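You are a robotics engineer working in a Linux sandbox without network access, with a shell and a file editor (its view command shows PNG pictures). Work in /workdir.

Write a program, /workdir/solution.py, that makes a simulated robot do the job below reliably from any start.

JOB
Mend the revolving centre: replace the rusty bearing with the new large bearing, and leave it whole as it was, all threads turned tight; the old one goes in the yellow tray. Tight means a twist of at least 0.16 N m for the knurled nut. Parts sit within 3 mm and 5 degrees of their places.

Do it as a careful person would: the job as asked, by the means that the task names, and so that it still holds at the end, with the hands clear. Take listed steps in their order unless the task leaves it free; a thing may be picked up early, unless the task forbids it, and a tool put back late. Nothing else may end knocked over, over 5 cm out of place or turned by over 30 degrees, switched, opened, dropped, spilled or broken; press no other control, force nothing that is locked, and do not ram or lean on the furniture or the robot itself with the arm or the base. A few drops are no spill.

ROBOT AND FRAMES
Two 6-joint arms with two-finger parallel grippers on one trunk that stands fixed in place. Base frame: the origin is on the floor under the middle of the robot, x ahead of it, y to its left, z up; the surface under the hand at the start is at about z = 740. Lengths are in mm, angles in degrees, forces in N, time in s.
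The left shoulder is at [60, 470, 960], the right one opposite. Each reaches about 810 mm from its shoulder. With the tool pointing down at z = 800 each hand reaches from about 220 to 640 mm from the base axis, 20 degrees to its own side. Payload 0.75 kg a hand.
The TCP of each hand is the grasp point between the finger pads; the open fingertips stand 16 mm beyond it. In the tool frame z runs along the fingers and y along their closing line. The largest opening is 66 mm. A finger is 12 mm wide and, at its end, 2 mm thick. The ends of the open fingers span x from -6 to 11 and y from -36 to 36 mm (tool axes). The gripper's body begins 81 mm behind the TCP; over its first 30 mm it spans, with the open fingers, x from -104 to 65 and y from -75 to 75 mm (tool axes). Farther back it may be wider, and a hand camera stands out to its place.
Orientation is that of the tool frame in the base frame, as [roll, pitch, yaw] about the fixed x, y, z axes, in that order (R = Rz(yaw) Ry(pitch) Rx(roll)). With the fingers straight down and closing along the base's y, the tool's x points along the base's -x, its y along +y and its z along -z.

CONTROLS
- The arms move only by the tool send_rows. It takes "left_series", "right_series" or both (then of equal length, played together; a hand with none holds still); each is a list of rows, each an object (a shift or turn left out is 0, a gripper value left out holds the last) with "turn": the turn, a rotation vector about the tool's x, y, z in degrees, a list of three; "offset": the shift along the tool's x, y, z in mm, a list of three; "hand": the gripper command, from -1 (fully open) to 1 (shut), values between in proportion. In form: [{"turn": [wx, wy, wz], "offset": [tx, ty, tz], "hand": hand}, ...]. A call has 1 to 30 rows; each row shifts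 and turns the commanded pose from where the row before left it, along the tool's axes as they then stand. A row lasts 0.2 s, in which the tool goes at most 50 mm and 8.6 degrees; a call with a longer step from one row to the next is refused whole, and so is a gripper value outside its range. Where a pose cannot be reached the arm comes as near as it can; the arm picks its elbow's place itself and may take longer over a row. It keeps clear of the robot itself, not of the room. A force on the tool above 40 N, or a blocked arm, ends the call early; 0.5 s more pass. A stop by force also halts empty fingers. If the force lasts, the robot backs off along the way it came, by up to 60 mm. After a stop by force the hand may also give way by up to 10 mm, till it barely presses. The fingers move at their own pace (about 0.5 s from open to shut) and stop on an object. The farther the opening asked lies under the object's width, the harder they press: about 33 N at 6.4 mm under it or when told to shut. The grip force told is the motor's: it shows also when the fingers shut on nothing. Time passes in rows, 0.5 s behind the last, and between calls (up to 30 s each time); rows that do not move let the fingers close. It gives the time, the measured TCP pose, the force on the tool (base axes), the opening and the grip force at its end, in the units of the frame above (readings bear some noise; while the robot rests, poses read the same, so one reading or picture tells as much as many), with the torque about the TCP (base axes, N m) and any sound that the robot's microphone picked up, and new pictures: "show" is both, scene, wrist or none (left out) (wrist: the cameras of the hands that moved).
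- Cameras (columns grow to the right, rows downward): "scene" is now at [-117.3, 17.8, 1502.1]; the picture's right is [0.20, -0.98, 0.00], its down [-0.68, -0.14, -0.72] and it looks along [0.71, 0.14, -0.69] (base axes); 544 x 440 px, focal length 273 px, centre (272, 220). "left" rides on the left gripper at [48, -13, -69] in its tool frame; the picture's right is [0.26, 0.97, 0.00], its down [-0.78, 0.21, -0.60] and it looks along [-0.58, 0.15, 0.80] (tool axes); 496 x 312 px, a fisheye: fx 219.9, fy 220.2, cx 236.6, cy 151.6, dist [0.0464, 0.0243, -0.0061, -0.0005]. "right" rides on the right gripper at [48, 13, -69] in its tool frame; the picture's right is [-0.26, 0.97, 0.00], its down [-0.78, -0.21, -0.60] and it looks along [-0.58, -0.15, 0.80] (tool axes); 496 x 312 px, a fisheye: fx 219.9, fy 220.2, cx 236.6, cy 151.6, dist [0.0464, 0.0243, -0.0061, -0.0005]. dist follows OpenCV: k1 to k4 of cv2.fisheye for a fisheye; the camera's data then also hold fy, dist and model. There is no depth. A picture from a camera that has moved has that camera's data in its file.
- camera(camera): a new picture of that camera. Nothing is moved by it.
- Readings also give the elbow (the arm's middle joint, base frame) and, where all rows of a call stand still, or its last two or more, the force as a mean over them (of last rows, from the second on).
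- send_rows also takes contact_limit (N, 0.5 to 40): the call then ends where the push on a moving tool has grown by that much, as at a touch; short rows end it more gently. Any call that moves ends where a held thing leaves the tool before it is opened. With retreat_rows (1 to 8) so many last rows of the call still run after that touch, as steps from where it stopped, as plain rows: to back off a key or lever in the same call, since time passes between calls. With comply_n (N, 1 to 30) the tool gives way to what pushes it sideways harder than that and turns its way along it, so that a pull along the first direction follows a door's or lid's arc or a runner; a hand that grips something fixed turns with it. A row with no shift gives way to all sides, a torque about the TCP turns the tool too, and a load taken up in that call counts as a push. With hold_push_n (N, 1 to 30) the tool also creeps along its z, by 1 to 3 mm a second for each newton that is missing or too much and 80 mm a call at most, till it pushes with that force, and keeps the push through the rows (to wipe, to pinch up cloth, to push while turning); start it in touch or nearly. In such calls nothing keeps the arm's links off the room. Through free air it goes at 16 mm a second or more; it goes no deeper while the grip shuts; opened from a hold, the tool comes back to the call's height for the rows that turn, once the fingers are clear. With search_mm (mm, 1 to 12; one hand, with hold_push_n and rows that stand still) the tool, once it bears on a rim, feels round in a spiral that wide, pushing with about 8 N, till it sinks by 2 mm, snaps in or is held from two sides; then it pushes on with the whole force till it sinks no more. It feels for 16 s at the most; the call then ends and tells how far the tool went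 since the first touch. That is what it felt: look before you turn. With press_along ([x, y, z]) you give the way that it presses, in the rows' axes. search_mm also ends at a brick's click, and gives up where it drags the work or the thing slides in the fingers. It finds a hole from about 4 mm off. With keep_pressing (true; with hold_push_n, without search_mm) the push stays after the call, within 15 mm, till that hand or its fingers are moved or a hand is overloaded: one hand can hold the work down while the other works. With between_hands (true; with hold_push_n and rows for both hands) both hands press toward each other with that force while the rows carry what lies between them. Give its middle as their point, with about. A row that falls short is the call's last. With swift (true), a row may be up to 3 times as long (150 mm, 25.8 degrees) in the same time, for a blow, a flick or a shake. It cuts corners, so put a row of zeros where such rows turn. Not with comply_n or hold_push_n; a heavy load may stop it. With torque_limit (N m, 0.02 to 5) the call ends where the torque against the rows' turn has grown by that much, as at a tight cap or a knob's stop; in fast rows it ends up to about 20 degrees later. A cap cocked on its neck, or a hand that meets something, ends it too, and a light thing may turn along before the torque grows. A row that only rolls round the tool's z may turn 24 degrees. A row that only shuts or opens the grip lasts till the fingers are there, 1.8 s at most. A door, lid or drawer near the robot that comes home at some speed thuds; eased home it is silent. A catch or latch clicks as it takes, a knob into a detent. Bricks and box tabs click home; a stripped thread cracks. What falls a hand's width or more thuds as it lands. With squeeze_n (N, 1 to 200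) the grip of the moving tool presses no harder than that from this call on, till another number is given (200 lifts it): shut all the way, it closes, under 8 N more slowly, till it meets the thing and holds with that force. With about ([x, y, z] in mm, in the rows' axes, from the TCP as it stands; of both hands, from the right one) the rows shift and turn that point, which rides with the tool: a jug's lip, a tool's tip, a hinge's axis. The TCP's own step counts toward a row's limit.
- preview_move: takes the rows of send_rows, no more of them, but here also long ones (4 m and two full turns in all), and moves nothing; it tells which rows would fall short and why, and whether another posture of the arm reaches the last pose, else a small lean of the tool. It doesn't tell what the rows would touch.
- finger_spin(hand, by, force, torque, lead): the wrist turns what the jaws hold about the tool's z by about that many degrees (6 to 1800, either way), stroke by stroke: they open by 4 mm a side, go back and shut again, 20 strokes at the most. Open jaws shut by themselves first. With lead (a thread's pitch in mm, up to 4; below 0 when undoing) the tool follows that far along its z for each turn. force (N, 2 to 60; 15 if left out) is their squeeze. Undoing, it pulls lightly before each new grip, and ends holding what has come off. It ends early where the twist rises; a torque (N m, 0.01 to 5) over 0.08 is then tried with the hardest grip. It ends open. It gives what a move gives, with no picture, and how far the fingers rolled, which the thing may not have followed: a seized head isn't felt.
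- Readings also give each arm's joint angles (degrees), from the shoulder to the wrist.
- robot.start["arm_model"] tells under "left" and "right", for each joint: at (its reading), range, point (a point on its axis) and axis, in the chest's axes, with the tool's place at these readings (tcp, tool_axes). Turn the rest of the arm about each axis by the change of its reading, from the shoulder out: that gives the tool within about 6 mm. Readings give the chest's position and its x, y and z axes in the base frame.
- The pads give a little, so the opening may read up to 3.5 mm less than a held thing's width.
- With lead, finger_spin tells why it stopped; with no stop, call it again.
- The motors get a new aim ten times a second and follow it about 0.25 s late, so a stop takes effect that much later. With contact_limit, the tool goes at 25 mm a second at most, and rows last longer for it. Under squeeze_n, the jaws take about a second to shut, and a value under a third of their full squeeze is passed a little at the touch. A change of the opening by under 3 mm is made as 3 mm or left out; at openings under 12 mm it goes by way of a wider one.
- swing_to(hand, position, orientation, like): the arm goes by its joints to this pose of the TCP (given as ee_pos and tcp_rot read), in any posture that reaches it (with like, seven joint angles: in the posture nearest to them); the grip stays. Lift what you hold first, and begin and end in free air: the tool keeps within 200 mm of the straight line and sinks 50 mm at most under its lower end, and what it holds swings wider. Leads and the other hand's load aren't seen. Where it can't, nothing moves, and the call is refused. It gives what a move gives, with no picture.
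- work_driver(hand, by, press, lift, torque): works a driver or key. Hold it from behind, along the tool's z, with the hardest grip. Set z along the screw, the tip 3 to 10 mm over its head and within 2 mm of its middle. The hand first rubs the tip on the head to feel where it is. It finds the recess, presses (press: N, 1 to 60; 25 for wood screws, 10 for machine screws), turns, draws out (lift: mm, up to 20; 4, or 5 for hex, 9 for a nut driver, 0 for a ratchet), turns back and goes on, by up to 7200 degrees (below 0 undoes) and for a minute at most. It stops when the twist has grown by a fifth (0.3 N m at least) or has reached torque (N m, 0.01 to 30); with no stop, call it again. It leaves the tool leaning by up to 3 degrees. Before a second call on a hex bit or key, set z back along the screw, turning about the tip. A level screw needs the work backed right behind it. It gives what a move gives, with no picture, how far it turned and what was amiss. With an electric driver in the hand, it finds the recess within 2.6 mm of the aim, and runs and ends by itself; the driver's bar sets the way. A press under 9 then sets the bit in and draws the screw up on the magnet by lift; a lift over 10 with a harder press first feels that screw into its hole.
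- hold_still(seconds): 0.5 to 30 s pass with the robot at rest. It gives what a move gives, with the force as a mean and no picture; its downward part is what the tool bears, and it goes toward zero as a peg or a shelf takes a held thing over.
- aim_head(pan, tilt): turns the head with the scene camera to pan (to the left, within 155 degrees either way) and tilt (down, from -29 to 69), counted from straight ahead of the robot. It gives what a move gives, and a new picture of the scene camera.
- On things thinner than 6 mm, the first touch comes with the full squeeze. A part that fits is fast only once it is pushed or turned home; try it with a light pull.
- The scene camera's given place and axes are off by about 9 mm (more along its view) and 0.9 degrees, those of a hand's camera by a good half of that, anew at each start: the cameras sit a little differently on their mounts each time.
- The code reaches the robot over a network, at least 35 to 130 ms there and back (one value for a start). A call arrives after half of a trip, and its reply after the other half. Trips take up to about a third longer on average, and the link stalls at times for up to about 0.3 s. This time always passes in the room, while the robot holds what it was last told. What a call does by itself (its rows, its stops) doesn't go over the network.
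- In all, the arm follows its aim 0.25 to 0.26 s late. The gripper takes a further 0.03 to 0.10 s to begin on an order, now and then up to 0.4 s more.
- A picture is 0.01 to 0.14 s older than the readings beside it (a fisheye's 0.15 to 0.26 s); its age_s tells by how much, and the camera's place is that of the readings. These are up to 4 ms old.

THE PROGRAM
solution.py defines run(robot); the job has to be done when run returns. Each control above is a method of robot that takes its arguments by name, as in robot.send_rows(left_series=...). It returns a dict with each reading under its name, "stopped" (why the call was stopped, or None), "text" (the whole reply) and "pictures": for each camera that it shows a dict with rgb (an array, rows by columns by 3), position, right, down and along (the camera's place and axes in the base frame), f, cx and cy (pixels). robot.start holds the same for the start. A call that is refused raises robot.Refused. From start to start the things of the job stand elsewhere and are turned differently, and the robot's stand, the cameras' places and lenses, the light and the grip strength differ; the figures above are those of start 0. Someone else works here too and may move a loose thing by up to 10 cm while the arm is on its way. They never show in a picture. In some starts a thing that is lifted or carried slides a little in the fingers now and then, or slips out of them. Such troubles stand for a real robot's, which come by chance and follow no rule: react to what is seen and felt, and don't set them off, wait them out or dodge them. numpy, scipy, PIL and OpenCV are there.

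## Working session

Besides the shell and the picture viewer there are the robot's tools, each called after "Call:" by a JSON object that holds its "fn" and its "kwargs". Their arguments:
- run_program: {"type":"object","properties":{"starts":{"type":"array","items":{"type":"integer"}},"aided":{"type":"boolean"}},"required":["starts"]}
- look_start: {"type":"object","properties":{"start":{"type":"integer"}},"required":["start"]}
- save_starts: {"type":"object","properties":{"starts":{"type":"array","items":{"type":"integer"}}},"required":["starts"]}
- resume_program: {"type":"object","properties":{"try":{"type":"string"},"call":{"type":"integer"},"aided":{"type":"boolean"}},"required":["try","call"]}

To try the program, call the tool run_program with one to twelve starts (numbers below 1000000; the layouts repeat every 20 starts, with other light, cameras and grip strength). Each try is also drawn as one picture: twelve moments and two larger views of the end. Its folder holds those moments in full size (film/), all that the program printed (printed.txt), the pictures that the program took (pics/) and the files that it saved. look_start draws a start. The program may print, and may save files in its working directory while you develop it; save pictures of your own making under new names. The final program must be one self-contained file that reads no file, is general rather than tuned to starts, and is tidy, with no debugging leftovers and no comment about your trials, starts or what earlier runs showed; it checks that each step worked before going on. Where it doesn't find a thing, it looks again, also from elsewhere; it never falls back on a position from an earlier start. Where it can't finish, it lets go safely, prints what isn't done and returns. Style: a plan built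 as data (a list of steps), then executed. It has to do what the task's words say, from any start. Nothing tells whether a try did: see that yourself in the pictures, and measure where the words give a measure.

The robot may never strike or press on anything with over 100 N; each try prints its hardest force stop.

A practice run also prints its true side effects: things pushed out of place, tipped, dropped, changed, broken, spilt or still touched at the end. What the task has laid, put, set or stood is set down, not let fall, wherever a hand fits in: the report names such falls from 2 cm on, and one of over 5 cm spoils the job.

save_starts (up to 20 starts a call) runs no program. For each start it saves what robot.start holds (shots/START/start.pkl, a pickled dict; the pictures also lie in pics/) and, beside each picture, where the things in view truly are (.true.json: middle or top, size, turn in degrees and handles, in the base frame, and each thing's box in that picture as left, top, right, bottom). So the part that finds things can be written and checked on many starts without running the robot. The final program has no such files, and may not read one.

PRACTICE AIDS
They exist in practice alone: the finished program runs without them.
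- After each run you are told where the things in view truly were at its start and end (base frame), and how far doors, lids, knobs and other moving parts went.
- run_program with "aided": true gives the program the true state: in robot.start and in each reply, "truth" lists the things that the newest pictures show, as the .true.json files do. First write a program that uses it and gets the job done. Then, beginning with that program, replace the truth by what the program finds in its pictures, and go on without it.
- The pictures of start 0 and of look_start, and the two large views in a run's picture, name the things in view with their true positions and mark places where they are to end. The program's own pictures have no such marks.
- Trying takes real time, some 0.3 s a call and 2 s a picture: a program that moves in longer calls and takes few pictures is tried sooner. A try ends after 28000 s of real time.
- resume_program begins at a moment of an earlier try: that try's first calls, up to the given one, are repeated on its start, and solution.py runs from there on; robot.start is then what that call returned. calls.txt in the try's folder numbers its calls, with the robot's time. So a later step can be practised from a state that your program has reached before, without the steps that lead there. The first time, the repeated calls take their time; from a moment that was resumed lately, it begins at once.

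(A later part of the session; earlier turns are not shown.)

```bash
cd /workdir && ls && ls dev && wc -l dev/*.py && cat dev/build.sh
```

```text
__pycache__
dev
dev_022
pics
runs
shots
solution.py
start0
an1.py
an10.py
an2.py
an3.py
an4.py
an5.py
an6.py
an7.py
an8.py
an9.py
bench.py
build.sh
cal_finger.py
cal_parts.py
cal_stand.py
cam.py
core.py
core_v1.py
dbg.py
ed.py
exp1.py
exp2.py
exp3.py
exp4.py
exp5.py
exp6.py
exp7.py
exp8.py
exp9.py
exp_base.py
fit.py
job.py
job_v1.py
kin.py
lib.py
mock.py
mont.py
plan_knock.txt
plot.py
resume.txt
st.py
standfit.pkl
sum.sh
    21 dev/an1.py
    22 dev/an10.py
    27 dev/an2.py
    28 dev/an3.py
     7 dev/an4.py
    14 dev/an5.py
    22 dev/an6.py
    15 dev/an7.py
    18 dev/an8.py
    32 dev/an9.py
   279 dev/bench.py
    62 dev/cal_finger.py
    34 dev/cal_parts.py
    92 dev/cal_stand.py
    36 dev/cam.py
   779 dev/core.py
   656 dev/core_v1.py
   121 dev/dbg.py
     9 dev/ed.py
    40 dev/exp1.py
    58 dev/exp2.py
    77 dev/exp3.py
    87 dev/exp4.py
    24 dev/exp5.py
   117 dev/exp6.py
    37 dev/exp7.py
    30 dev/exp8.py
    31 dev/exp9.py
   109 dev/exp_base.py
    37 dev/fit.py
   883 dev/job.py
   569 dev/job_v1.py
    29 dev/kin.py
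    17 dev/lib.py
    92 dev/mock.py
    20 dev/mont.py
    17 dev/plot.py
     7 dev/st.py
  4555 total
#!/bin/bash
# build.sh dev | final
cd /workdir
if [ "$1" = final ]; then cat dev/core.py dev/bench.py dev/job.py | grep -v '#D$' > solution.py
else cat dev/core.py dev/bench.py dev/job.py dev/dbg.py > solution.py; fi
python3 -m py_compile solution.py; python3 -m pyflakes solution.py 2>/dev/null | head
```

```bash
cd /workdir && cat dev/core.py
```

```text
import functools
import itertools

import cv2
import numpy as np
from scipy.spatial import ConvexHull
from scipy.spatial.transform import Rotation

UP = np.array([0.0, 0.0, 1.0])


class Trouble(Exception):
    """A step did not work."""


# ---------------------------------------------------------------- geometry

def turn(vector):
    """Rotation matrix of a rotation vector in degrees."""
    return cv2.Rodrigues(np.radians(np.asarray(vector, float)))[0]


def turn_of(matrix):
    return Rotation.from_matrix(matrix).as_rotvec(degrees=True)


def pose(position=(0, 0, 0), axes=None):
    result = np.eye(4)
    result[:3, 3] = position
    if axes is not None:
        result[:3, :3] = axes
    return result


def inverse(frame):
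    return pose(-frame[:3, :3].T @ frame[:3, 3], frame[:3, :3].T)


def apply(frame, points):
    return np.asarray(points, float) @ frame[:3, :3].T + frame[:3, 3]


def nudge(step):
    """Frame of a six-vector: shift in mm, then turn in degrees."""
    return pose(step[:3], turn(step[3:6]))


def step_of(frame):
    return np.r_[frame[:3, 3], turn_of(frame[:3, :3])]


def gap(goal, now):
    """Shift and turn from one pose to another, in the axes they are given in."""
    return np.r_[goal[:3, 3] - now[:3, 3], turn_of(goal[:3, :3] @ now[:3, :3].T)]


def shifted(frame, by):
    return pose(frame[:3, 3] + by, frame[:3, :3])


def slope(function, at, size=1e-3):
    base = function(at)
    return base, np.array([(function(at + size * e) - base) / size for e in np.eye(len(at))]).T


def hand_axes(heading, lean=0.0):
    """Fingers down, the camera looking towards heading, the tips leaning that way."""
    return turn([0, 0, heading]) @ turn([0, -lean, 0]) @ np.diag([-1.0, 1.0, -1.0])


def eased(move, pace):
    """Shares of a move, one a row, that begin and end slowly."""
    count = int(np.ceil(1.3 * max(np.linalg.norm(move[:3]) / pace, np.linalg.norm(move[3:]) / 6.5, 0.1)))
    shares = (np.arange(count) + 1) / count
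    return shares - 0.6 * np.sin(2 * np.pi * shares) / (2 * np.pi)


def tilt_of(frame):
    return 90 - elevation(frame[:3, 2])


def elevation(vector):
    return np.degrees(np.arctan2(vector[2], np.hypot(vector[0], vector[1])))


# ---------------------------------------------------------------- pictures

class Picture:
    def __init__(self, data):
        self.rgb = data["rgb"]
        self.smooth = cv2.GaussianBlur(self.rgb.astype(np.float32), (0, 0), 0.7)
        self.focal = np.array([data["f"], data.get("fy", data["f"])])
        self.centre = np.array([data["cx"], data["cy"]])
        self.dist = data.get("dist")
        self.size = np.array(self.rgb.shape[1::-1])
        axes = np.c_[data["right"], data["down"], data["along"]]
        self.frame = pose(data["position"], Rotation.from_matrix(axes).as_matrix())

    def _stretch(self, angle):
        k, s = self.dist, angle * angle
        return 1 + s * (k[0] + s * (k[1] + s * (k[2] + s * k[3])))

    def project(self, points):
        """Pixels of points given in the camera's frame."""
        if self.dist is None:
            return points[..., :2] / np.maximum(points[..., 2:], 1) * self.focal + self.centre
        off = np.hypot(points[..., 0], points[..., 1]) + 1e-9
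        angle = np.minimum(np.arctan2(off, points[..., 2]), 1.6)
        scale = angle * self._stretch(angle) / off
        return points[..., :2] * scale[..., None] * self.focal + self.centre

    def rays(self, pixels):
        flat = (np.asarray(pixels, float) - self.centre) / self.focal
        off = np.hypot(flat[..., 0], flat[..., 1]) + 1e-9
        angle = np.arctan(off) if self.dist is None else off
        for _ in range(0 if self.dist is None else 10):
            angle = off / self._stretch(angle)
        return np.concatenate([flat * (np.sin(angle) / off)[..., None], np.cos(angle)[..., None]], -1)

    def inside(self, pixels, margin=4):
        framed = np.all((pixels > margin) & (pixels < self.size - 1 - margin), -1)
        if self.dist is None:
            return framed
        return framed & (np.linalg.norm(pixels - self.centre, axis=-1) < 245)

    def sample(self, pixels, image=None):
        x, y = pixels[..., 0].astype(np.float32), pixels[..., 1].astype(np.float32)
        return cv2.remap(self.smooth if image is None else image, x, y, cv2.INTER_LINEAR,
                         borderMode=cv2.BORDER_REPLICATE)


# ---------------------------------------------------------------- edge models

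ANY, BLUE, DARK = 0, 1, 2


def segment(start, end, count, kind=ANY):
    """Edge samples as rows of point, direction and kind."""
    start, end = np.array(start, float), np.array(end, float)
    share = ((np.arange(count) + 0.5) / count)[:, None]
    along = np.tile((end - start) / np.linalg.norm(end - start), (count, 1))
    return np.c_[start + share * (end - start), along, np.full(count, kind)]


def circle(radius, height, count, kind=ANY):
    angle = (np.arange(count) + 0.5) * 2 * np.pi / count
    x, y, zero = np.cos(angle), np.sin(angle), np.zeros(count)
    return np.c_[radius * x, radius * y, zero + height, -y, x, zero, zero + kind]


def limbs(low, high, eye, count):
    """The two outlines of a cylinder or cone between two (radius, height) points."""
    taper = (high[0] - low[0]) / (high[1] - low[1])
    cosine = (low[0] + taper * (eye[2] - low[1])) / (np.hypot(eye[0], eye[1]) + 1e-9)
    if abs(cosine) > 0.95:
        return np.zeros((0, 7))
    edges = []
    for side in (1, -1):
        angle = np.arctan2(eye[1], eye[0]) + side * np.arccos(cosine)
        out = np.array([np.cos(angle), np.sin(angle)])
        edges.append(segment(np.r_[low[0] * out, low[1]], np.r_[high[0] * out, high[1]], count))
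    return np.vstack(edges)


class Turned:
    """A body of revolution: its outer profile as (radius, height) from the foot up, and its bore."""

    def __init__(self, profile, bore=0.0, rings=(), outlined=True):
        self.profile = np.array(profile, float)
        self.bore = bore
        self.rings = rings
        self.outlined = outlined
        self.radius = self.profile[:, 0].max()
        self.height = self.profile[-1, 1]

    def edges(self, eye):
        found = [np.zeros((0, 7))]
        for radius, height in self.rings:
            found.append(circle(radius, height, int(12 + 2.2 * radius)))
        for low, high in zip(self.profile[:-1], self.profile[1:]):
            if self.outlined and high[1] - low[1] > 3:
                found.append(limbs(low, high, eye, int((high[1] - low[1]) / 2.5)))
        return np.vstack(found)

    def hides(self, points, eye, grow):
        levels = self.profile[:, 1] + 1e-6 * np.arange(len(self.profile))
        heights = np.linspace(levels[0] - grow, levels[-1] + grow, int(levels[-1] - levels[0]) + 3)
        radii = np.interp(heights, levels, self.profile[:, 0]) + grow
        ray = eye - points
        rise = np.where(np.abs(ray[:, 2]) < 1e-3, 1e-3, ray[:, 2])
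        share = (heights - points[:, 2:]) / rise[:, None]
        off = np.hypot(points[:, :1] + share * ray[:, :1], points[:, 1:2] + share * ray[:, 1:2])
        hit = ((off < radii) & (off > self.bore - grow) & (share > 0) & (share < 1)).any(1)
        share = -(points[:, :2] * ray[:, :2]).sum(1) / ((ray[:, :2] ** 2).sum(1) + 1e-9)
        near = points + np.clip(share, 0, 1)[:, None] * ray
        wall = np.interp(near[:, 2], heights, radii, left=-1, right=-1)
        return hit | ((np.hypot(near[:, 0], near[:, 1]) < wall) & (share > 0) & (share < 1))


class Plate:
    """The stand's blue plate with its four bolts and its label."""
    HALF = (40.2, 60.2)
    BOLT = (26.2, 46.5)
    TOP = 11.1

    def edges(self, eye):
        found = []
        for out in np.array([[1, 0], [0, 1], [-1, 0], [0, -1]]):
            side = np.array([-out[1], out[0]])
            half, length = np.abs(out) @ self.HALF, np.abs(side) @ self.HALF - 4
            facing = eye[:2] @ out > half
            height = 1.2 if facing else 8.8
            edge = segment(np.r_[out * half - side * length, height],
                           np.r_[out * half + side * length, height], int(0.7 * length), BLUE)
            if out[0] == -1:
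                edge = edge[np.abs(np.abs(edge[:, 1]) - 40.5) > 4.5]
                if facing:
                    edge[np.abs(edge[:, 1]) < 40, 2] = 8.3
            found.append(edge)
        angle = np.radians(60 * np.arange(7))
        for bolt in np.array([[1, 1], [1, -1], [-1, 1], [-1, -1]]) * self.BOLT:
            corners = bolt + 5.78 * np.c_[np.cos(angle), np.sin(angle)]
            for a, b in zip(corners[:-1], corners[1:]):
                middle = (a + b) / 2
                height = self.TOP if (eye[:2] - middle) @ (middle - bolt) > 0 else 14.4
                found.append(segment(np.r_[b, height], np.r_[a, height], 3, BLUE))
        return np.vstack(found)

    def hides(self, points, eye, grow):
        return np.zeros(len(points), bool)


class Fingers:
    """Both fingers at one opening, in the tool's frame."""
    TIP = 16.0
    BLADE = ConvexHull([(-1.2, 0, 16), (8.6, 0, 16), (8.6, 2.2, 16), (-1.2, 2.2, 16), (-29, 7.5, -60),
                        (20, 5.6, -40), (20, 27, -40), (-29, 27, -60), (15, 8, -64)]).equations
    KNUCKLE = ConvexHull([(x, y, z) for y in (6, 36) for x, z in
                          ((20, -39), (26.5, -45), (28, -51), (25, -58), (25, -81), (-20, -81))]).equations

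    def __init__(self, opening):
        self.half = opening / 2

    def edges(self, eye):
        found = []
        for side in (1, -1):
            for start, end, count in (((7.5, 0, 16), (0, 0, 16), 10),
                                      ((-1.85, 0.23, 14), (-19.2, 5, -34), 36),
                                      ((13.73, 13.5, -10), (8.95, 3.1, 14), 24)):
                ends = (np.array([start, end]) + [0, self.half, 0]) * [1, side, 1]
                found.append(segment(*ends[::side], count, DARK))
        return np.vstack(found)

    def hides(self, points, eye, grow):
        hit = np.zeros(len(points), bool)
        for side in (1, -1):
            start = points * [1, side, 1] - [0, self.half, 0]
            ray = eye * [1, side, 1] - [0, self.half, 0] - start
            for faces in (self.BLADE, self.KNUCKLE):
                outside = start @ faces[:, :3].T + faces[:, 3] - grow
                closing = ray @ faces[:, :3].T
                share = -outside / np.where(np.abs(closing) < 1e-9, 1e-9, closing)
                enter = np.maximum(np.where(closing < 0, share, 0).max(1), 0)
                hit |= enter < np.minimum(np.where(closing >= 0, share, 1).min(1), 1)
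        return hit


# ---------------------------------------------------------------- fitting models to a picture

class Fit:
    """Moves a group of bodies as one until their edges lie on those of a picture.

    bodies are (shape, frame in the group); screens are (shape, frame in the camera) that hide them.
    """

    def __init__(self, picture, bodies, screens=()):
        self.picture, self.bodies, self.screens = picture, bodies, screens

    def visible(self, frame):
        eye = inverse(frame)[:3, 3]
        found = []
        for shape, place in self.bodies:
            edges = shape.edges(apply(inverse(place), eye))
            if isinstance(shape, Turned):
                edges = edges[~shape.hides(edges[:, :3], apply(inverse(place), eye), -0.35)]
            edges[:, :3], edges[:, 3:6] = apply(place, edges[:, :3]), edges[:, 3:6] @ place[:3, :3].T
            for other, spot in self.bodies:
                if other is not shape and len(edges):
                    back = inverse(spot)
                    grow = 1.2 if isinstance(shape, Plate) else -0.2
                    edges = edges[~other.hides(apply(back, edges[:, :3]), apply(back, eye), grow)]
            found.append(edges)
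        edges = np.vstack(found)
        points = apply(frame, edges[:, :3])
        seen = self.picture.inside(self.picture.project(points))
        for shape, place in self.screens:
            back = inverse(place)
            seen &= ~shape.hides(apply(back, points), back[:3, 3], 1.0)
        return edges[seen]

    def pixels(self, frame, edges):
        spots = self.picture.project(apply(frame, edges[:, :3]))
        along = self.picture.project(apply(frame, edges[:, :3] + 0.3 * edges[:, 3:6])) - spots
        along /= np.linalg.norm(along, axis=1)[:, None] + 1e-9
        return spots, along

    def contrast(self, spots, along, kinds, reach):
        """Edge strength across each sample, by half pixels."""
        across = along[:, ::-1] * [-1, 1]
        steps = np.arange(-reach - 1.5, reach + 1.6, 0.5)
        line = spots[:, None] + steps[None, :, None] * across[:, None]
        colour = sum(self.picture.sample(line + side * along[:, None]) for side in (-1, 0, 1)) / 3
        change = (colour[:, 4:] + colour[:, 3:-1] - colour[:, 1:-3] - colour[:, :-4]) / 3
        strength = np.select([kinds[:, None] == BLUE, kinds[:, None] == DARK],
                             [change[..., 0] - change[..., 2], change.mean(2)],
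                             0.6 * np.linalg.norm(change, axis=2))
        return steps[2:-2], np.maximum(strength, 0), across

    def match(self, frame, edges, reach):
        spots, along = self.pixels(frame, edges)
        steps, strength, across = self.contrast(spots, along, edges[:, 6], reach)
        middle = strength[:, 1:-1]
        peak = (middle >= strength[:, :-2]) & (middle > strength[:, 2:])
        merit = peak * np.sqrt(middle) * np.exp(-0.5 * (steps[1:-1] / (0.7 * reach)) ** 2)
        rows, best = np.arange(len(edges)), merit.argmax(1) + 1
        a, b, c = (strength[rows, best + k] for k in (-1, 0, 1))
        offset = steps[best] + 0.25 * np.clip((a - c) / np.minimum(a - 2 * b + c, -1e-6), -1, 1)
        weight = np.clip((b - 1.5) / 6, 0, 1) * (merit.max(1) > 0)
        return spots + offset[:, None] * across, across, weight

    def refine(self, prior, spread, step, reaches):
        """Step from the prior pose, its information, and the weight and share of matched samples."""
        stiffness = np.linalg.inv(spread)
        for reach in reaches:
            edges = self.visible(prior @ nudge(step))
            if len(edges) < 12:
                return step, np.zeros((6, 6)), 0.0, 0.0
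            targets, across, weight = self.match(prior @ nudge(step), edges, reach)

            def miss(x):
                spots = self.picture.project(apply(prior @ nudge(x), edges[:, :3]))
                return ((spots - targets) * across).sum(1)

            error, jacobian = slope(miss, step)
            for _ in range(4):
                trust = weight / (1 + (error / (0.25 * reach + 0.2)) ** 2) ** 2 / max(1, reach / 3) ** 2
                information = jacobian.T @ (jacobian * trust[:, None])
                change = np.linalg.solve(information + stiffness,
                                         jacobian.T @ (trust * error) + stiffness @ step)
                step, error = step - change, error - jacobian @ change
< truncated lines 351-467 >
...   self.lowest = elevation(links[0]) - (self.limits[1, 1] - 2 - self.home[1])

    def expect(self, stand):
        """Begins to learn anew, from a rough frame of the stand."""
        self.stand, self.state, self.calibrated = stand, np.zeros(24), False
        self.spread = spread_of(16, 16, 7, 0.7, 0.7, 4, 1, 0.7, 0.7, 3, 3, 3, 6, 4, 5, 0.4, 0.4, 0.4, *[1] * 6)
        self.spread[LOCAL, LOCAL] = LOCAL_SPREAD

    # kinematics

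    def nominal(self, joints, jacobian=False):
        frame, axes, points = np.eye(4), [], []
        for axis, point, angle in zip(self.axes, self.points, joints - self.home):
            axes.append(frame[:3, :3] @ axis)
            points.append(frame[:3, :3] @ point + frame[:3, 3])
            rotation = turn(axis * angle)
            frame = frame @ pose(point - rotation @ point, rotation)
        frame = frame @ self.tool
        if not jacobian:
            return frame
        axes = np.array(axes)
        return frame, np.vstack([np.radians(np.cross(axes, frame[:3, 3] - points).T), axes.T])

    def actual(self, joints, state=None):
        state = self.state if state is None else state
        frame = self.nominal(joints + state[ZERO])
        return inverse(self.stand @ nudge(state[STAND])) @ frame @ nudge(state[LOCAL])

    def camera_in_tool(self, state=None):
        return nudge((self.state if state is None else state)[MOUNT]) @ self.mount

    def camera(self, state=None):
        return self.actual(self.joints, state) @ self.camera_in_tool(state)

    @property
    def where(self):
        return self.actual(self.joints)

    def solve_nominal(self, goal, joints):
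        for _ in range(40):
            frame, jacobian = self.nominal(joints, True)
            error = gap(goal, frame)
            if np.abs(error).max() < 0.005:
                return joints
            change = np.linalg.solve(jacobian.T @ jacobian + 1e-5 * np.eye(6), jacobian.T @ error)
            joints = joints + change * min(1, 15 / np.abs(change).max())
        return None

    def solve(self, goal, joints=None):
        """Joint readings at which the tool is truly at goal, or None."""
        joints = self.joints if joints is None else joints
        frame = self.stand @ nudge(self.state[STAND]) @ goal @ inverse(nudge(self.state[LOCAL]))
        joints = self.solve_nominal(frame, joints + self.state[ZERO])
        return None if joints is None else joints - self.state[ZERO]

    @property
    def base(self):
        return inverse(self.stand @ nudge(self.state[STAND]))

    @property
    def shoulder(self):
        return apply(self.base, self.points[1])

    @property
    def pivot(self):
        """The point of the tool that matters: the foot of what it holds, else the pads."""
        return self.hold[:3, 3] if self.held else np.array([0.0, 0.0, 10.0])

    def distance(self, place):
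        return np.linalg.norm(place[:2] - self.shoulder[:2])

    def outward(self, place):
        way = place[:2] - self.shoulder[:2]
        return np.degrees(np.arctan2(way[1], way[0]))

    def stretch(self, goal):
        """The wrist's distance from the shoulder, and the most that elbow and shoulder allow."""
        way = apply(goal, self.wrist) - self.shoulder
        return np.linalg.norm(way), self.length * np.cos(np.radians(max(7, self.lowest - elevation(way))))

    def reaches(self, goal, spare):
        stretch, reach = self.stretch(goal)
        return stretch < reach - spare

    def lean_in(self, goal, about=None):
        """The goal, leant about a point towards the shoulder just as far as the arm's reach needs."""
        about = apply(goal, self.pivot) if about is None else about
        for _ in range(4):
            stretch, reach = self.stretch(goal)
            if stretch < reach + 0.05:
                break
            hand, arm = apply(goal, self.wrist) - about, self.shoulder - about
            near, far = np.linalg.norm(hand), np.linalg.norm(arm)
            wanted = np.arccos(np.clip((near ** 2 + far ** 2 - reach ** 2) / (2 * near * far), -1, 1))
            axis = np.cross(hand, arm)
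            size = np.linalg.norm(axis) + 1e-9
            rotation = turn(axis / size * np.degrees(np.arctan2(size, hand @ arm) - wanted))
            goal = pose(about - rotation @ about, rotation) @ goal
        return goal

    def posture(self, goal):
        """Joint readings within their ranges for a goal that may lie far off."""
        goal = self.lean_in(goal)
        guess = np.array([self.outward(apply(goal, self.wrist)) * self.axes[0, 2], 30, 60, 0, 80, 0])
        rolled = self.actual(guess)[:3, :3].T @ goal[:3, 1]
        guess[5] = self.roll_sign * np.degrees(np.arctan2(-rolled[0], rolled[1]))
        joints = self.solve(goal, guess)
        if joints is None or np.any(joints < self.limits[:, 0]) or np.any(joints > self.limits[:, 1]):
            raise Trouble("a pose is out of reach")
        return joints

    def at_ease(self, goal, opening):
        """Whether the goal leaves every joint some play, and the hand the distance that it keeps from the trunk."""
        try:
            joints = self.posture(goal)
        except Trouble:
            return False
        x, _, z = apply(self.nominal(joints), hand_points(self, opening)).T
        return bool(np.all((joints > self.limits[:, 0] + PLAY[:, 0]) & (joints < self.limits[:, 1] - PLAY[:, 1]))
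                    and np.all((x > TRUNK_FRONT + 17) | (z > TRUNK_TOP + 17)))

    # readings

    def read(self, reply):
        side = self.side
        joints = np.array(reply[side + "_joint angles"])[JOINTS]
        axes = Rotation.from_euler("xyz", reply[side + "_tcp_rot"], degrees=True).as_matrix()
        frame, jacobian = self.nominal(joints, True)
        weight = np.array([8.0, 8, 8, 15, 15, 15])
        error, jacobian = gap(pose(reply[side + "_ee_pos"], axes), frame) * weight, jacobian * weight[:, None]
        self.joints = joints + np.linalg.solve(jacobian.T @ jacobian + 900 * np.eye(6), jacobian.T @ error)
        self.opening = reply[side + "_opening"]
        self.force = np.array(reply.get(side + "_mean force", reply[side + "_ft_force"]))
        self.moment = np.array(reply[side + "_moment"])
        self.reply = reply
        return reply

    def rows(self, series, **options):
        reply = self.robot.send_rows(**{self.side + "_series": series}, **options)
        if "out of reach" in reply["text"]:
            reply["stopped"] = "a row fell short"
        return self.read(reply)

    def picture(self):
        self.rows([{}])
        return Picture(self.robot.camera(camera=self.side)["pictures"][self.side])

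    # learning from pictures

    def drift(self):
        """Lets the local rest fade with the way gone since the last picture."""
        way = np.linalg.norm((self.joints - self.seen_from) * [1, 1, 1, 1, 1, 0.4])
        self.seen_from = self.joints.copy()
        keep = np.exp(-way / 25 - 0.03)
        self.state[LOCAL] *= keep
        self.spread[LOCAL] *= keep
        self.spread[:, LOCAL] *= keep
        self.spread[LOCAL, LOCAL] += LOCAL_SPREAD * (1 - keep ** 2)

    def learn(self, predict, picture, bodies, screens, least):
        """Fits bodies whose pose in the camera follows from the state, and updates the state."""
        prior = predict(self.state)
        _, jacobian = slope(lambda state: step_of(inverse(prior) @ predict(state)), self.state)
        spread = jacobian @ self.spread @ jacobian.T + spread_of(0.1, 0.1, 0.1, 0.03, 0.03, 0.03)
        fit = Fit(picture, bodies, screens)
        found = fit.solve(prior, spread, 6 if np.trace(spread[:3, :3]) > 9 else 0)
        if found.share < least:
            found = fit.solve(prior, 4 * spread, 6)
            self.spread[LOCAL, LOCAL] *= 4 if found.share >= least else 1
        found.good = found.share >= least and found.weight > 20
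        FITS.append((fit, found))  #D
        if not found.good:
            return found
        noise = np.linalg.inv(0.5 * found.information + 1e-4 * np.eye(6))
        measured = found.step + np.linalg.solve(found.information + 1e-4 * np.eye(6),
                                                np.linalg.solve(spread, found.step))
        noise += spread_of(0.1, 0.1, 0.1, 0.03, 0.03, 0.03)
        state = self.state
        for _ in range(3):
            expected, jacobian = slope(lambda x: step_of(inverse(prior) @ predict(x)), state)
            gain = self.spread @ jacobian.T @ np.linalg.inv(jacobian @ self.spread @ jacobian.T + noise)
            state = self.state + gain @ (measured - expected - jacobian @ (self.state - state))
        self.state = state
        self.spread = self.spread - gain @ jacobian @ self.spread
        self.spread = (self.spread + self.spread.T) / 2
        return found

    def unturn_stand(self):
        """Takes the turn about the spindle out of the stand's frame, and returns it."""
        angle = self.state[STAND][5]
        self.state[STAND][3:] = turn_of(turn(self.state[STAND][3:]) @ turn([0, 0, -angle]))
        return angle

    def finger_screen(self):
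        return Fingers(self.opening), inverse(self.camera_in_tool())

    # moving

    def lead(self, joints):
        """How far the aim lies from the joints when their friction is at ease."""
        if not self.held or not self.held.weight:
            return self.sag
        lever = np.degrees(self.nominal(joints, True)[1][2]) / 1000
        return self.sag + self.held.weight * lever / STIFFNESS

    def row(self, step):
        """The row for a step, rounded as the robot rounds it, so that the commanded pose stays known."""
        step = np.r_[step[:3].round(1), step[3:].round(2)]
        self.command = self.command @ nudge(step)
        return {"offset": step[:3].tolist(), "turn": step[3:].tolist()}

    def send(self, aims, **options):
        series, reach = [], 3 if options.get("swift") else 1
        for aim in aims:
            origin = self.command
            move = step_of(inverse(origin) @ self.nominal(aim))
            parts = int(max(np.linalg.norm(move[:3]) / 48, np.linalg.norm(move[3:]) / 8.4) / reach) + 1
            series += [self.row(step_of(inverse(self.command) @ origin @ nudge(move * part / parts)))
                       for part in range(1, parts + 1)]
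            self.aim = aim
        for first in range(0, len(series), 30):
            if self.rows(series[first:first + 30], **options)["stopped"]:
                self.forget_aim()
                return False
        return True

    def forget_aim(self):
        """After a stop the commanded pose is the measured one."""
        self.aim = self.joints + self.lead(self.joints)
        self.command = self.nominal(self.aim)
        self.aim_known = False
        say('    STOP', self.reply["stopped"], self.force.round(0))  #D

    def joints_at(self, poses):
        path = [self.joints]
        for goal in poses:
            path.append(self.solve(self.lean_in(goal), path[-1]))
            if path[-1] is None:
                raise Trouble("a pose is out of reach")
        return np.array(path[1:])

    def line(self, start, goal, pace):
        """Poses along a straight line."""
        move = gap(goal, start)
        return [pose(start[:3, 3] + share * move[:3], turn(share * move[3:]) @ start[:3, :3])
                for share in eased(move, pace)]

    def arc(self, start, goal, pace):
        """Poses along the way on which all joints turn evenly."""
        first, last = self.posture(start), self.posture(goal)
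        move = np.r_[gap(goal, start)[:3], np.abs(last - first).max(), 0, 0]
        return [self.actual(first + share * (last - first)) for share in eased(move, pace)]

    def follow(self, poses, shake=0.0, **options):
        """Goes through the poses, one a row, leading each joint by its sag and sliding friction."""
        path = self.joints_at(poses)
        heading = np.tanh(np.diff(np.vstack([self.joints, path]), axis=0) / 0.05)
        wave = np.cos(np.pi / 2 * np.arange(len(path)))[:, None]
        extra = shake * wave * SHAKE + (0.4 if shake else 0.7) * heading * BAND
        aims = [joints + self.lead(joints) + more for joints, more in zip(path, extra)]
        return self.send(aims + [aims[-1], path[-1] + self.lead(path[-1])], **options)

    def move(self, goal, pace=25.0, **options):
        return self.follow(self.line(self.where, goal, pace), **options)

    def settle(self, goal, within=0.8, upright=1.2):
        """Comes to rest at goal from a run-up in which every joint slides one way, against a known friction."""
        joints = self.joints_at([goal])[0]
        frame, jacobian = self.nominal(joints, True)
        lever = jacobian[:3] + np.radians(np.cross(jacobian[3:].T, frame[:3, :3] @ self.pivot)).T
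        run_up = np.r_[RUN_UP, np.linalg.solve(lever[:, 2:5], 6 * UP - lever[:, :2] @ RUN_UP), 0]
        friction = np.sign(run_up) * BAND
        for attempt in range(6):
            aim = joints + self.lead(joints)
            if not self.send([aim + share * run_up + friction for share in (0.2, 0.6, 1, 1)]
                             + [aim + share * run_up - friction for share in (0.9, 0.6, 0.3, 0)]):
                raise Trouble(f"the arm was stopped: {self.reply['stopped']}")
            self.sag = self.sag + np.clip(joints - self.joints, -0.7, 0.7) * (0.5 if attempt else 0.7)
            left = apply(goal, self.pivot) - apply(self.where, self.pivot)
            if np.hypot(*left[:2]) < within + 0.1 * attempt and abs(left[2]) < upright:
                break
        say('    settle', left, attempt + 1)  #D

    def ease(self):
        """Takes the push or pull off the tool."""
        self.send([self.joints + self.lead(self.joints)])

    def swing(self, goal):
        """Goes by the joints, after which the commanded pose is known exactly."""
        aim = self.posture(goal)
        aim = aim + self.lead(aim)
        frame = self.nominal(aim)
        position, angles = frame[:3, 3].round(1), Rotation.from_matrix(frame[:3, :3]).as_euler("xyz", True).round(1)
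        self.read(self.robot.swing_to(hand=self.side, position=position.tolist(), orientation=angles.tolist(),
                                      like=np.insert(aim, 2, 0).tolist()))
        self.command = pose(position, Rotation.from_euler("xyz", angles, True).as_matrix())
        self.aim, self.aim_known = aim, True

    def roll(self, angle, pace=24.0, **options):
        """Turns the last joint alone, clockwise as seen from behind the tool."""
        count = max(1, int(np.ceil(abs(angle) / pace)))
        reply = self.rows([self.row(np.array([0, 0, 0, 0, 0, angle / count])) for _ in range(count)], **options)
        self.aim = self.aim + [0, 0, 0, 0, 0, angle * self.roll_sign]
        if reply["stopped"]:
            self.forget_aim()
        return reply

    def open_to(self, width):
        self.span = width
        self.rows([{"hand": float(np.clip(1 - width / 33.3, -1, 1))}])

    def shut(self, **options):
        self.rows([{"hand": 1.0}], **options)
```

```bash
cd /workdir && sed -n 348,470p dev/core.py
```

```text
                change = np.linalg.solve(information + stiffness,
                                         jacobian.T @ (trust * error) + stiffness @ step)
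                step, error = step - change, error - jacobian @ change
        close = np.exp(-0.5 * (error / 0.8) ** 2)
        return step, information, float((close * weight).sum()), float((close * np.sqrt(weight)).mean())

    def solve(self, prior, spread, tries=0):
        """Best fit from the prior and from further guesses scattered over its spread."""
        edges = self.visible(prior)
        if len(edges) < 12:
            return Found(prior, np.zeros(6), np.zeros((6, 6)), 0.0, 0.0)
        guesses = [np.zeros(6)]
        if tries:
            guesses += self.scatter(prior, spread, edges, tries)
        results = [self.refine(prior, spread, guess, (6, 4, 3)) for guess in guesses]
        stiffness = np.linalg.inv(spread)
        step = max(results, key=lambda r: r[2] - 0.5 * r[0] @ stiffness @ r[0])[0]
        return Found(prior, *self.refine(prior, spread, step, (2.5, 2)))

    def scatter(self, prior, spread, edges, keep):
        """The steps out of many random ones whose edges lie best on the blurred picture's."""
        edges = edges[::len(edges) // 150 + 1]
        spots, along = self.pixels(prior, edges)
        across = along[:, ::-1] * [-1, 1]
        _, jacobian = slope(lambda x: self.picture.project(apply(prior @ nudge(x), edges[:, :3])).ravel(),
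                            np.zeros(6))
        random = np.random.default_rng(0)
        root = np.linalg.cholesky(spread)
        steps = random.normal(size=(4000, 6)) @ root.T * 1.2
        for blur, shrink in ((2.5, 0.25), (1.5, 0.08), (1.0, 0)):
            image = cv2.GaussianBlur(self.picture.smooth, (0, 0), blur)
            moved = spots + (steps @ jacobian.T).reshape(len(steps), -1, 2)
            change = (self.picture.sample(moved + blur * across, image)
                      - self.picture.sample(moved - blur * across, image))
            strength = np.select([edges[:, 6] == BLUE, edges[:, 6] == DARK],
                                 [change[..., 0] - change[..., 2], change.mean(2)],
                                 0.4 * np.linalg.norm(change, axis=2))
            order = np.argsort(-np.clip(strength, -25, 25).mean(1))
            if shrink:
                steps = np.repeat(steps[order[:40]], 50, 0)
                steps += random.normal(size=steps.shape) @ root.T * shrink
        chosen = []
        for index in order:
            if all(np.abs(jacobian @ (steps[index] - other)).max() > 3 for other in chosen):
                chosen.append(steps[index])
            if len(chosen) == keep:
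                break
        return chosen


class Found:
    def __init__(self, prior, step, information, weight, share):
        self.frame = prior @ nudge(step)
        self.step, self.information, self.weight, self.share = step, information, weight, share


def spread_of(*sigmas):
    return np.diag(np.square(np.array(sigmas, float)))


# ---------------------------------------------------------------- one arm

JOINTS = [0, 1, 3, 4, 5, 6]
STAND, ZERO, MOUNT, LOCAL = slice(0, 6), slice(6, 12), slice(12, 18), slice(18, 24)
STIFFNESS = np.array([7.0, 5.6, 3.7, 3.0, 3.0, 1.0])
BAND = np.array([0.35, 0.75, 0.55, 0.15, 0.25, 0.4])
SHAKE = np.array([0.35, 0.75, 0.6, 0.25, -0.45, 0.0])
RUN_UP = np.array([1.2, -2.8])
PLAY = np.array([[5, 5], [1.5, 1.5], [19, 5], [100, 100], [32, 12], [8, 8]])
LOCAL_SPREAD = spread_of(0.4, 0.4, 0.6, 0.12, 0.12, 0.15)
TRUNK_FRONT, TRUNK_TOP = 168.0, 833.0


@functools.lru_cache
def hand_points(arm, opening):
    """Points on the underside of the fingers, their rail, both cameras and the wrist."""
    fingers = [(x, side * (opening / 2 + y), z) for side in (1, -1)
               for z, xs, ys in ((16, (-5, 10), (0, 3)), (0, (-8, 12), (0, 10)), (-20, (-15, 0, 16), (3, 18)),
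                                 (-45, (-22, 3, 28), (5, 17, 28))) for x in xs for y in ys]
    rail = [(x, y, z) for x, z in ((-20, -81), (0, -81), (20, -81), (20, -105)) for y in np.linspace(-76, 76, 12)]
    camera = [(x, arm.mount[1, 3] + y, z) for y in (-12, 0, 12)
              for x, z in ((35, -95), (46, -78), (64, -80), (62, -100))]
    wrist = [(x, y, z) for y in (-21, -7, 7, 21) for x, z in
             ((26, -145), (26, -170), (26, -195), (-44, -95), (-66, -114), (-90, -106), (-112, -100), (-120, -122))]
    return np.array(fingers + rail + camera + wrist)


class Arm:
    """Moves one arm to true poses in the stand's frame.

    A Kalman filter learns from pictures where the stand is, the joints' zero errors, the camera's
    mount and a small local rest. The joints' sag and friction are learnt from the readings.
    """

    def __init__(self, robot, side, stand):
        self.robot, self.side = robot, side
        start = robot.start
        model = start["arm_model"][side]
        chest = np.array(start["chest position"])
        self.home = np.array(model["at"])[JOINTS]
        self.limits = np.array(model["range"])[JOINTS]
        self.limits[4, 0] = 0  # the wrist never passes through its straight posture
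        self.points = np.array(model["point"])[JOINTS] + chest
        self.axes = np.array(model["axis"])[JOINTS]
        self.axes /= np.linalg.norm(self.axes, axis=1)[:, None]
        self.tool = pose(model["tcp"] + chest, Rotation.from_matrix(np.array(model["tool_axes"]).T).as_matrix())
        self.read(start)
        self.mount = inverse(self.nominal(self.joints)) @ Picture(start["pictures"][side]).frame
        self.expect(stand)
        self.sag = np.array([0.0, -1.1, -0.6, 0.0, 0.0, 0.0])
        self.held, self.hold, self.lean, self.span = None, None, 0, 66.0
        self.aim_known = False
        self.aim = self.joints.copy()
        self.command = self.nominal(self.aim)
        self.seen_from = self.joints.copy()
        self.roll_sign = np.sign(self.axes[5] @ self.tool[:3, 2])
        self.wrist = apply(inverse(self.tool), self.points[4])
        links = np.diff(self.points[[1, 2, 4]], axis=0)
        self.length = np.linalg.norm(links, axis=1).sum()
        self.lowest = elevation(links[0]) - (self.limits[1, 1] - 2 - self.home[1])

    def expect(self, stand):
        """Begins to learn anew, from a rough frame of the stand."""
```

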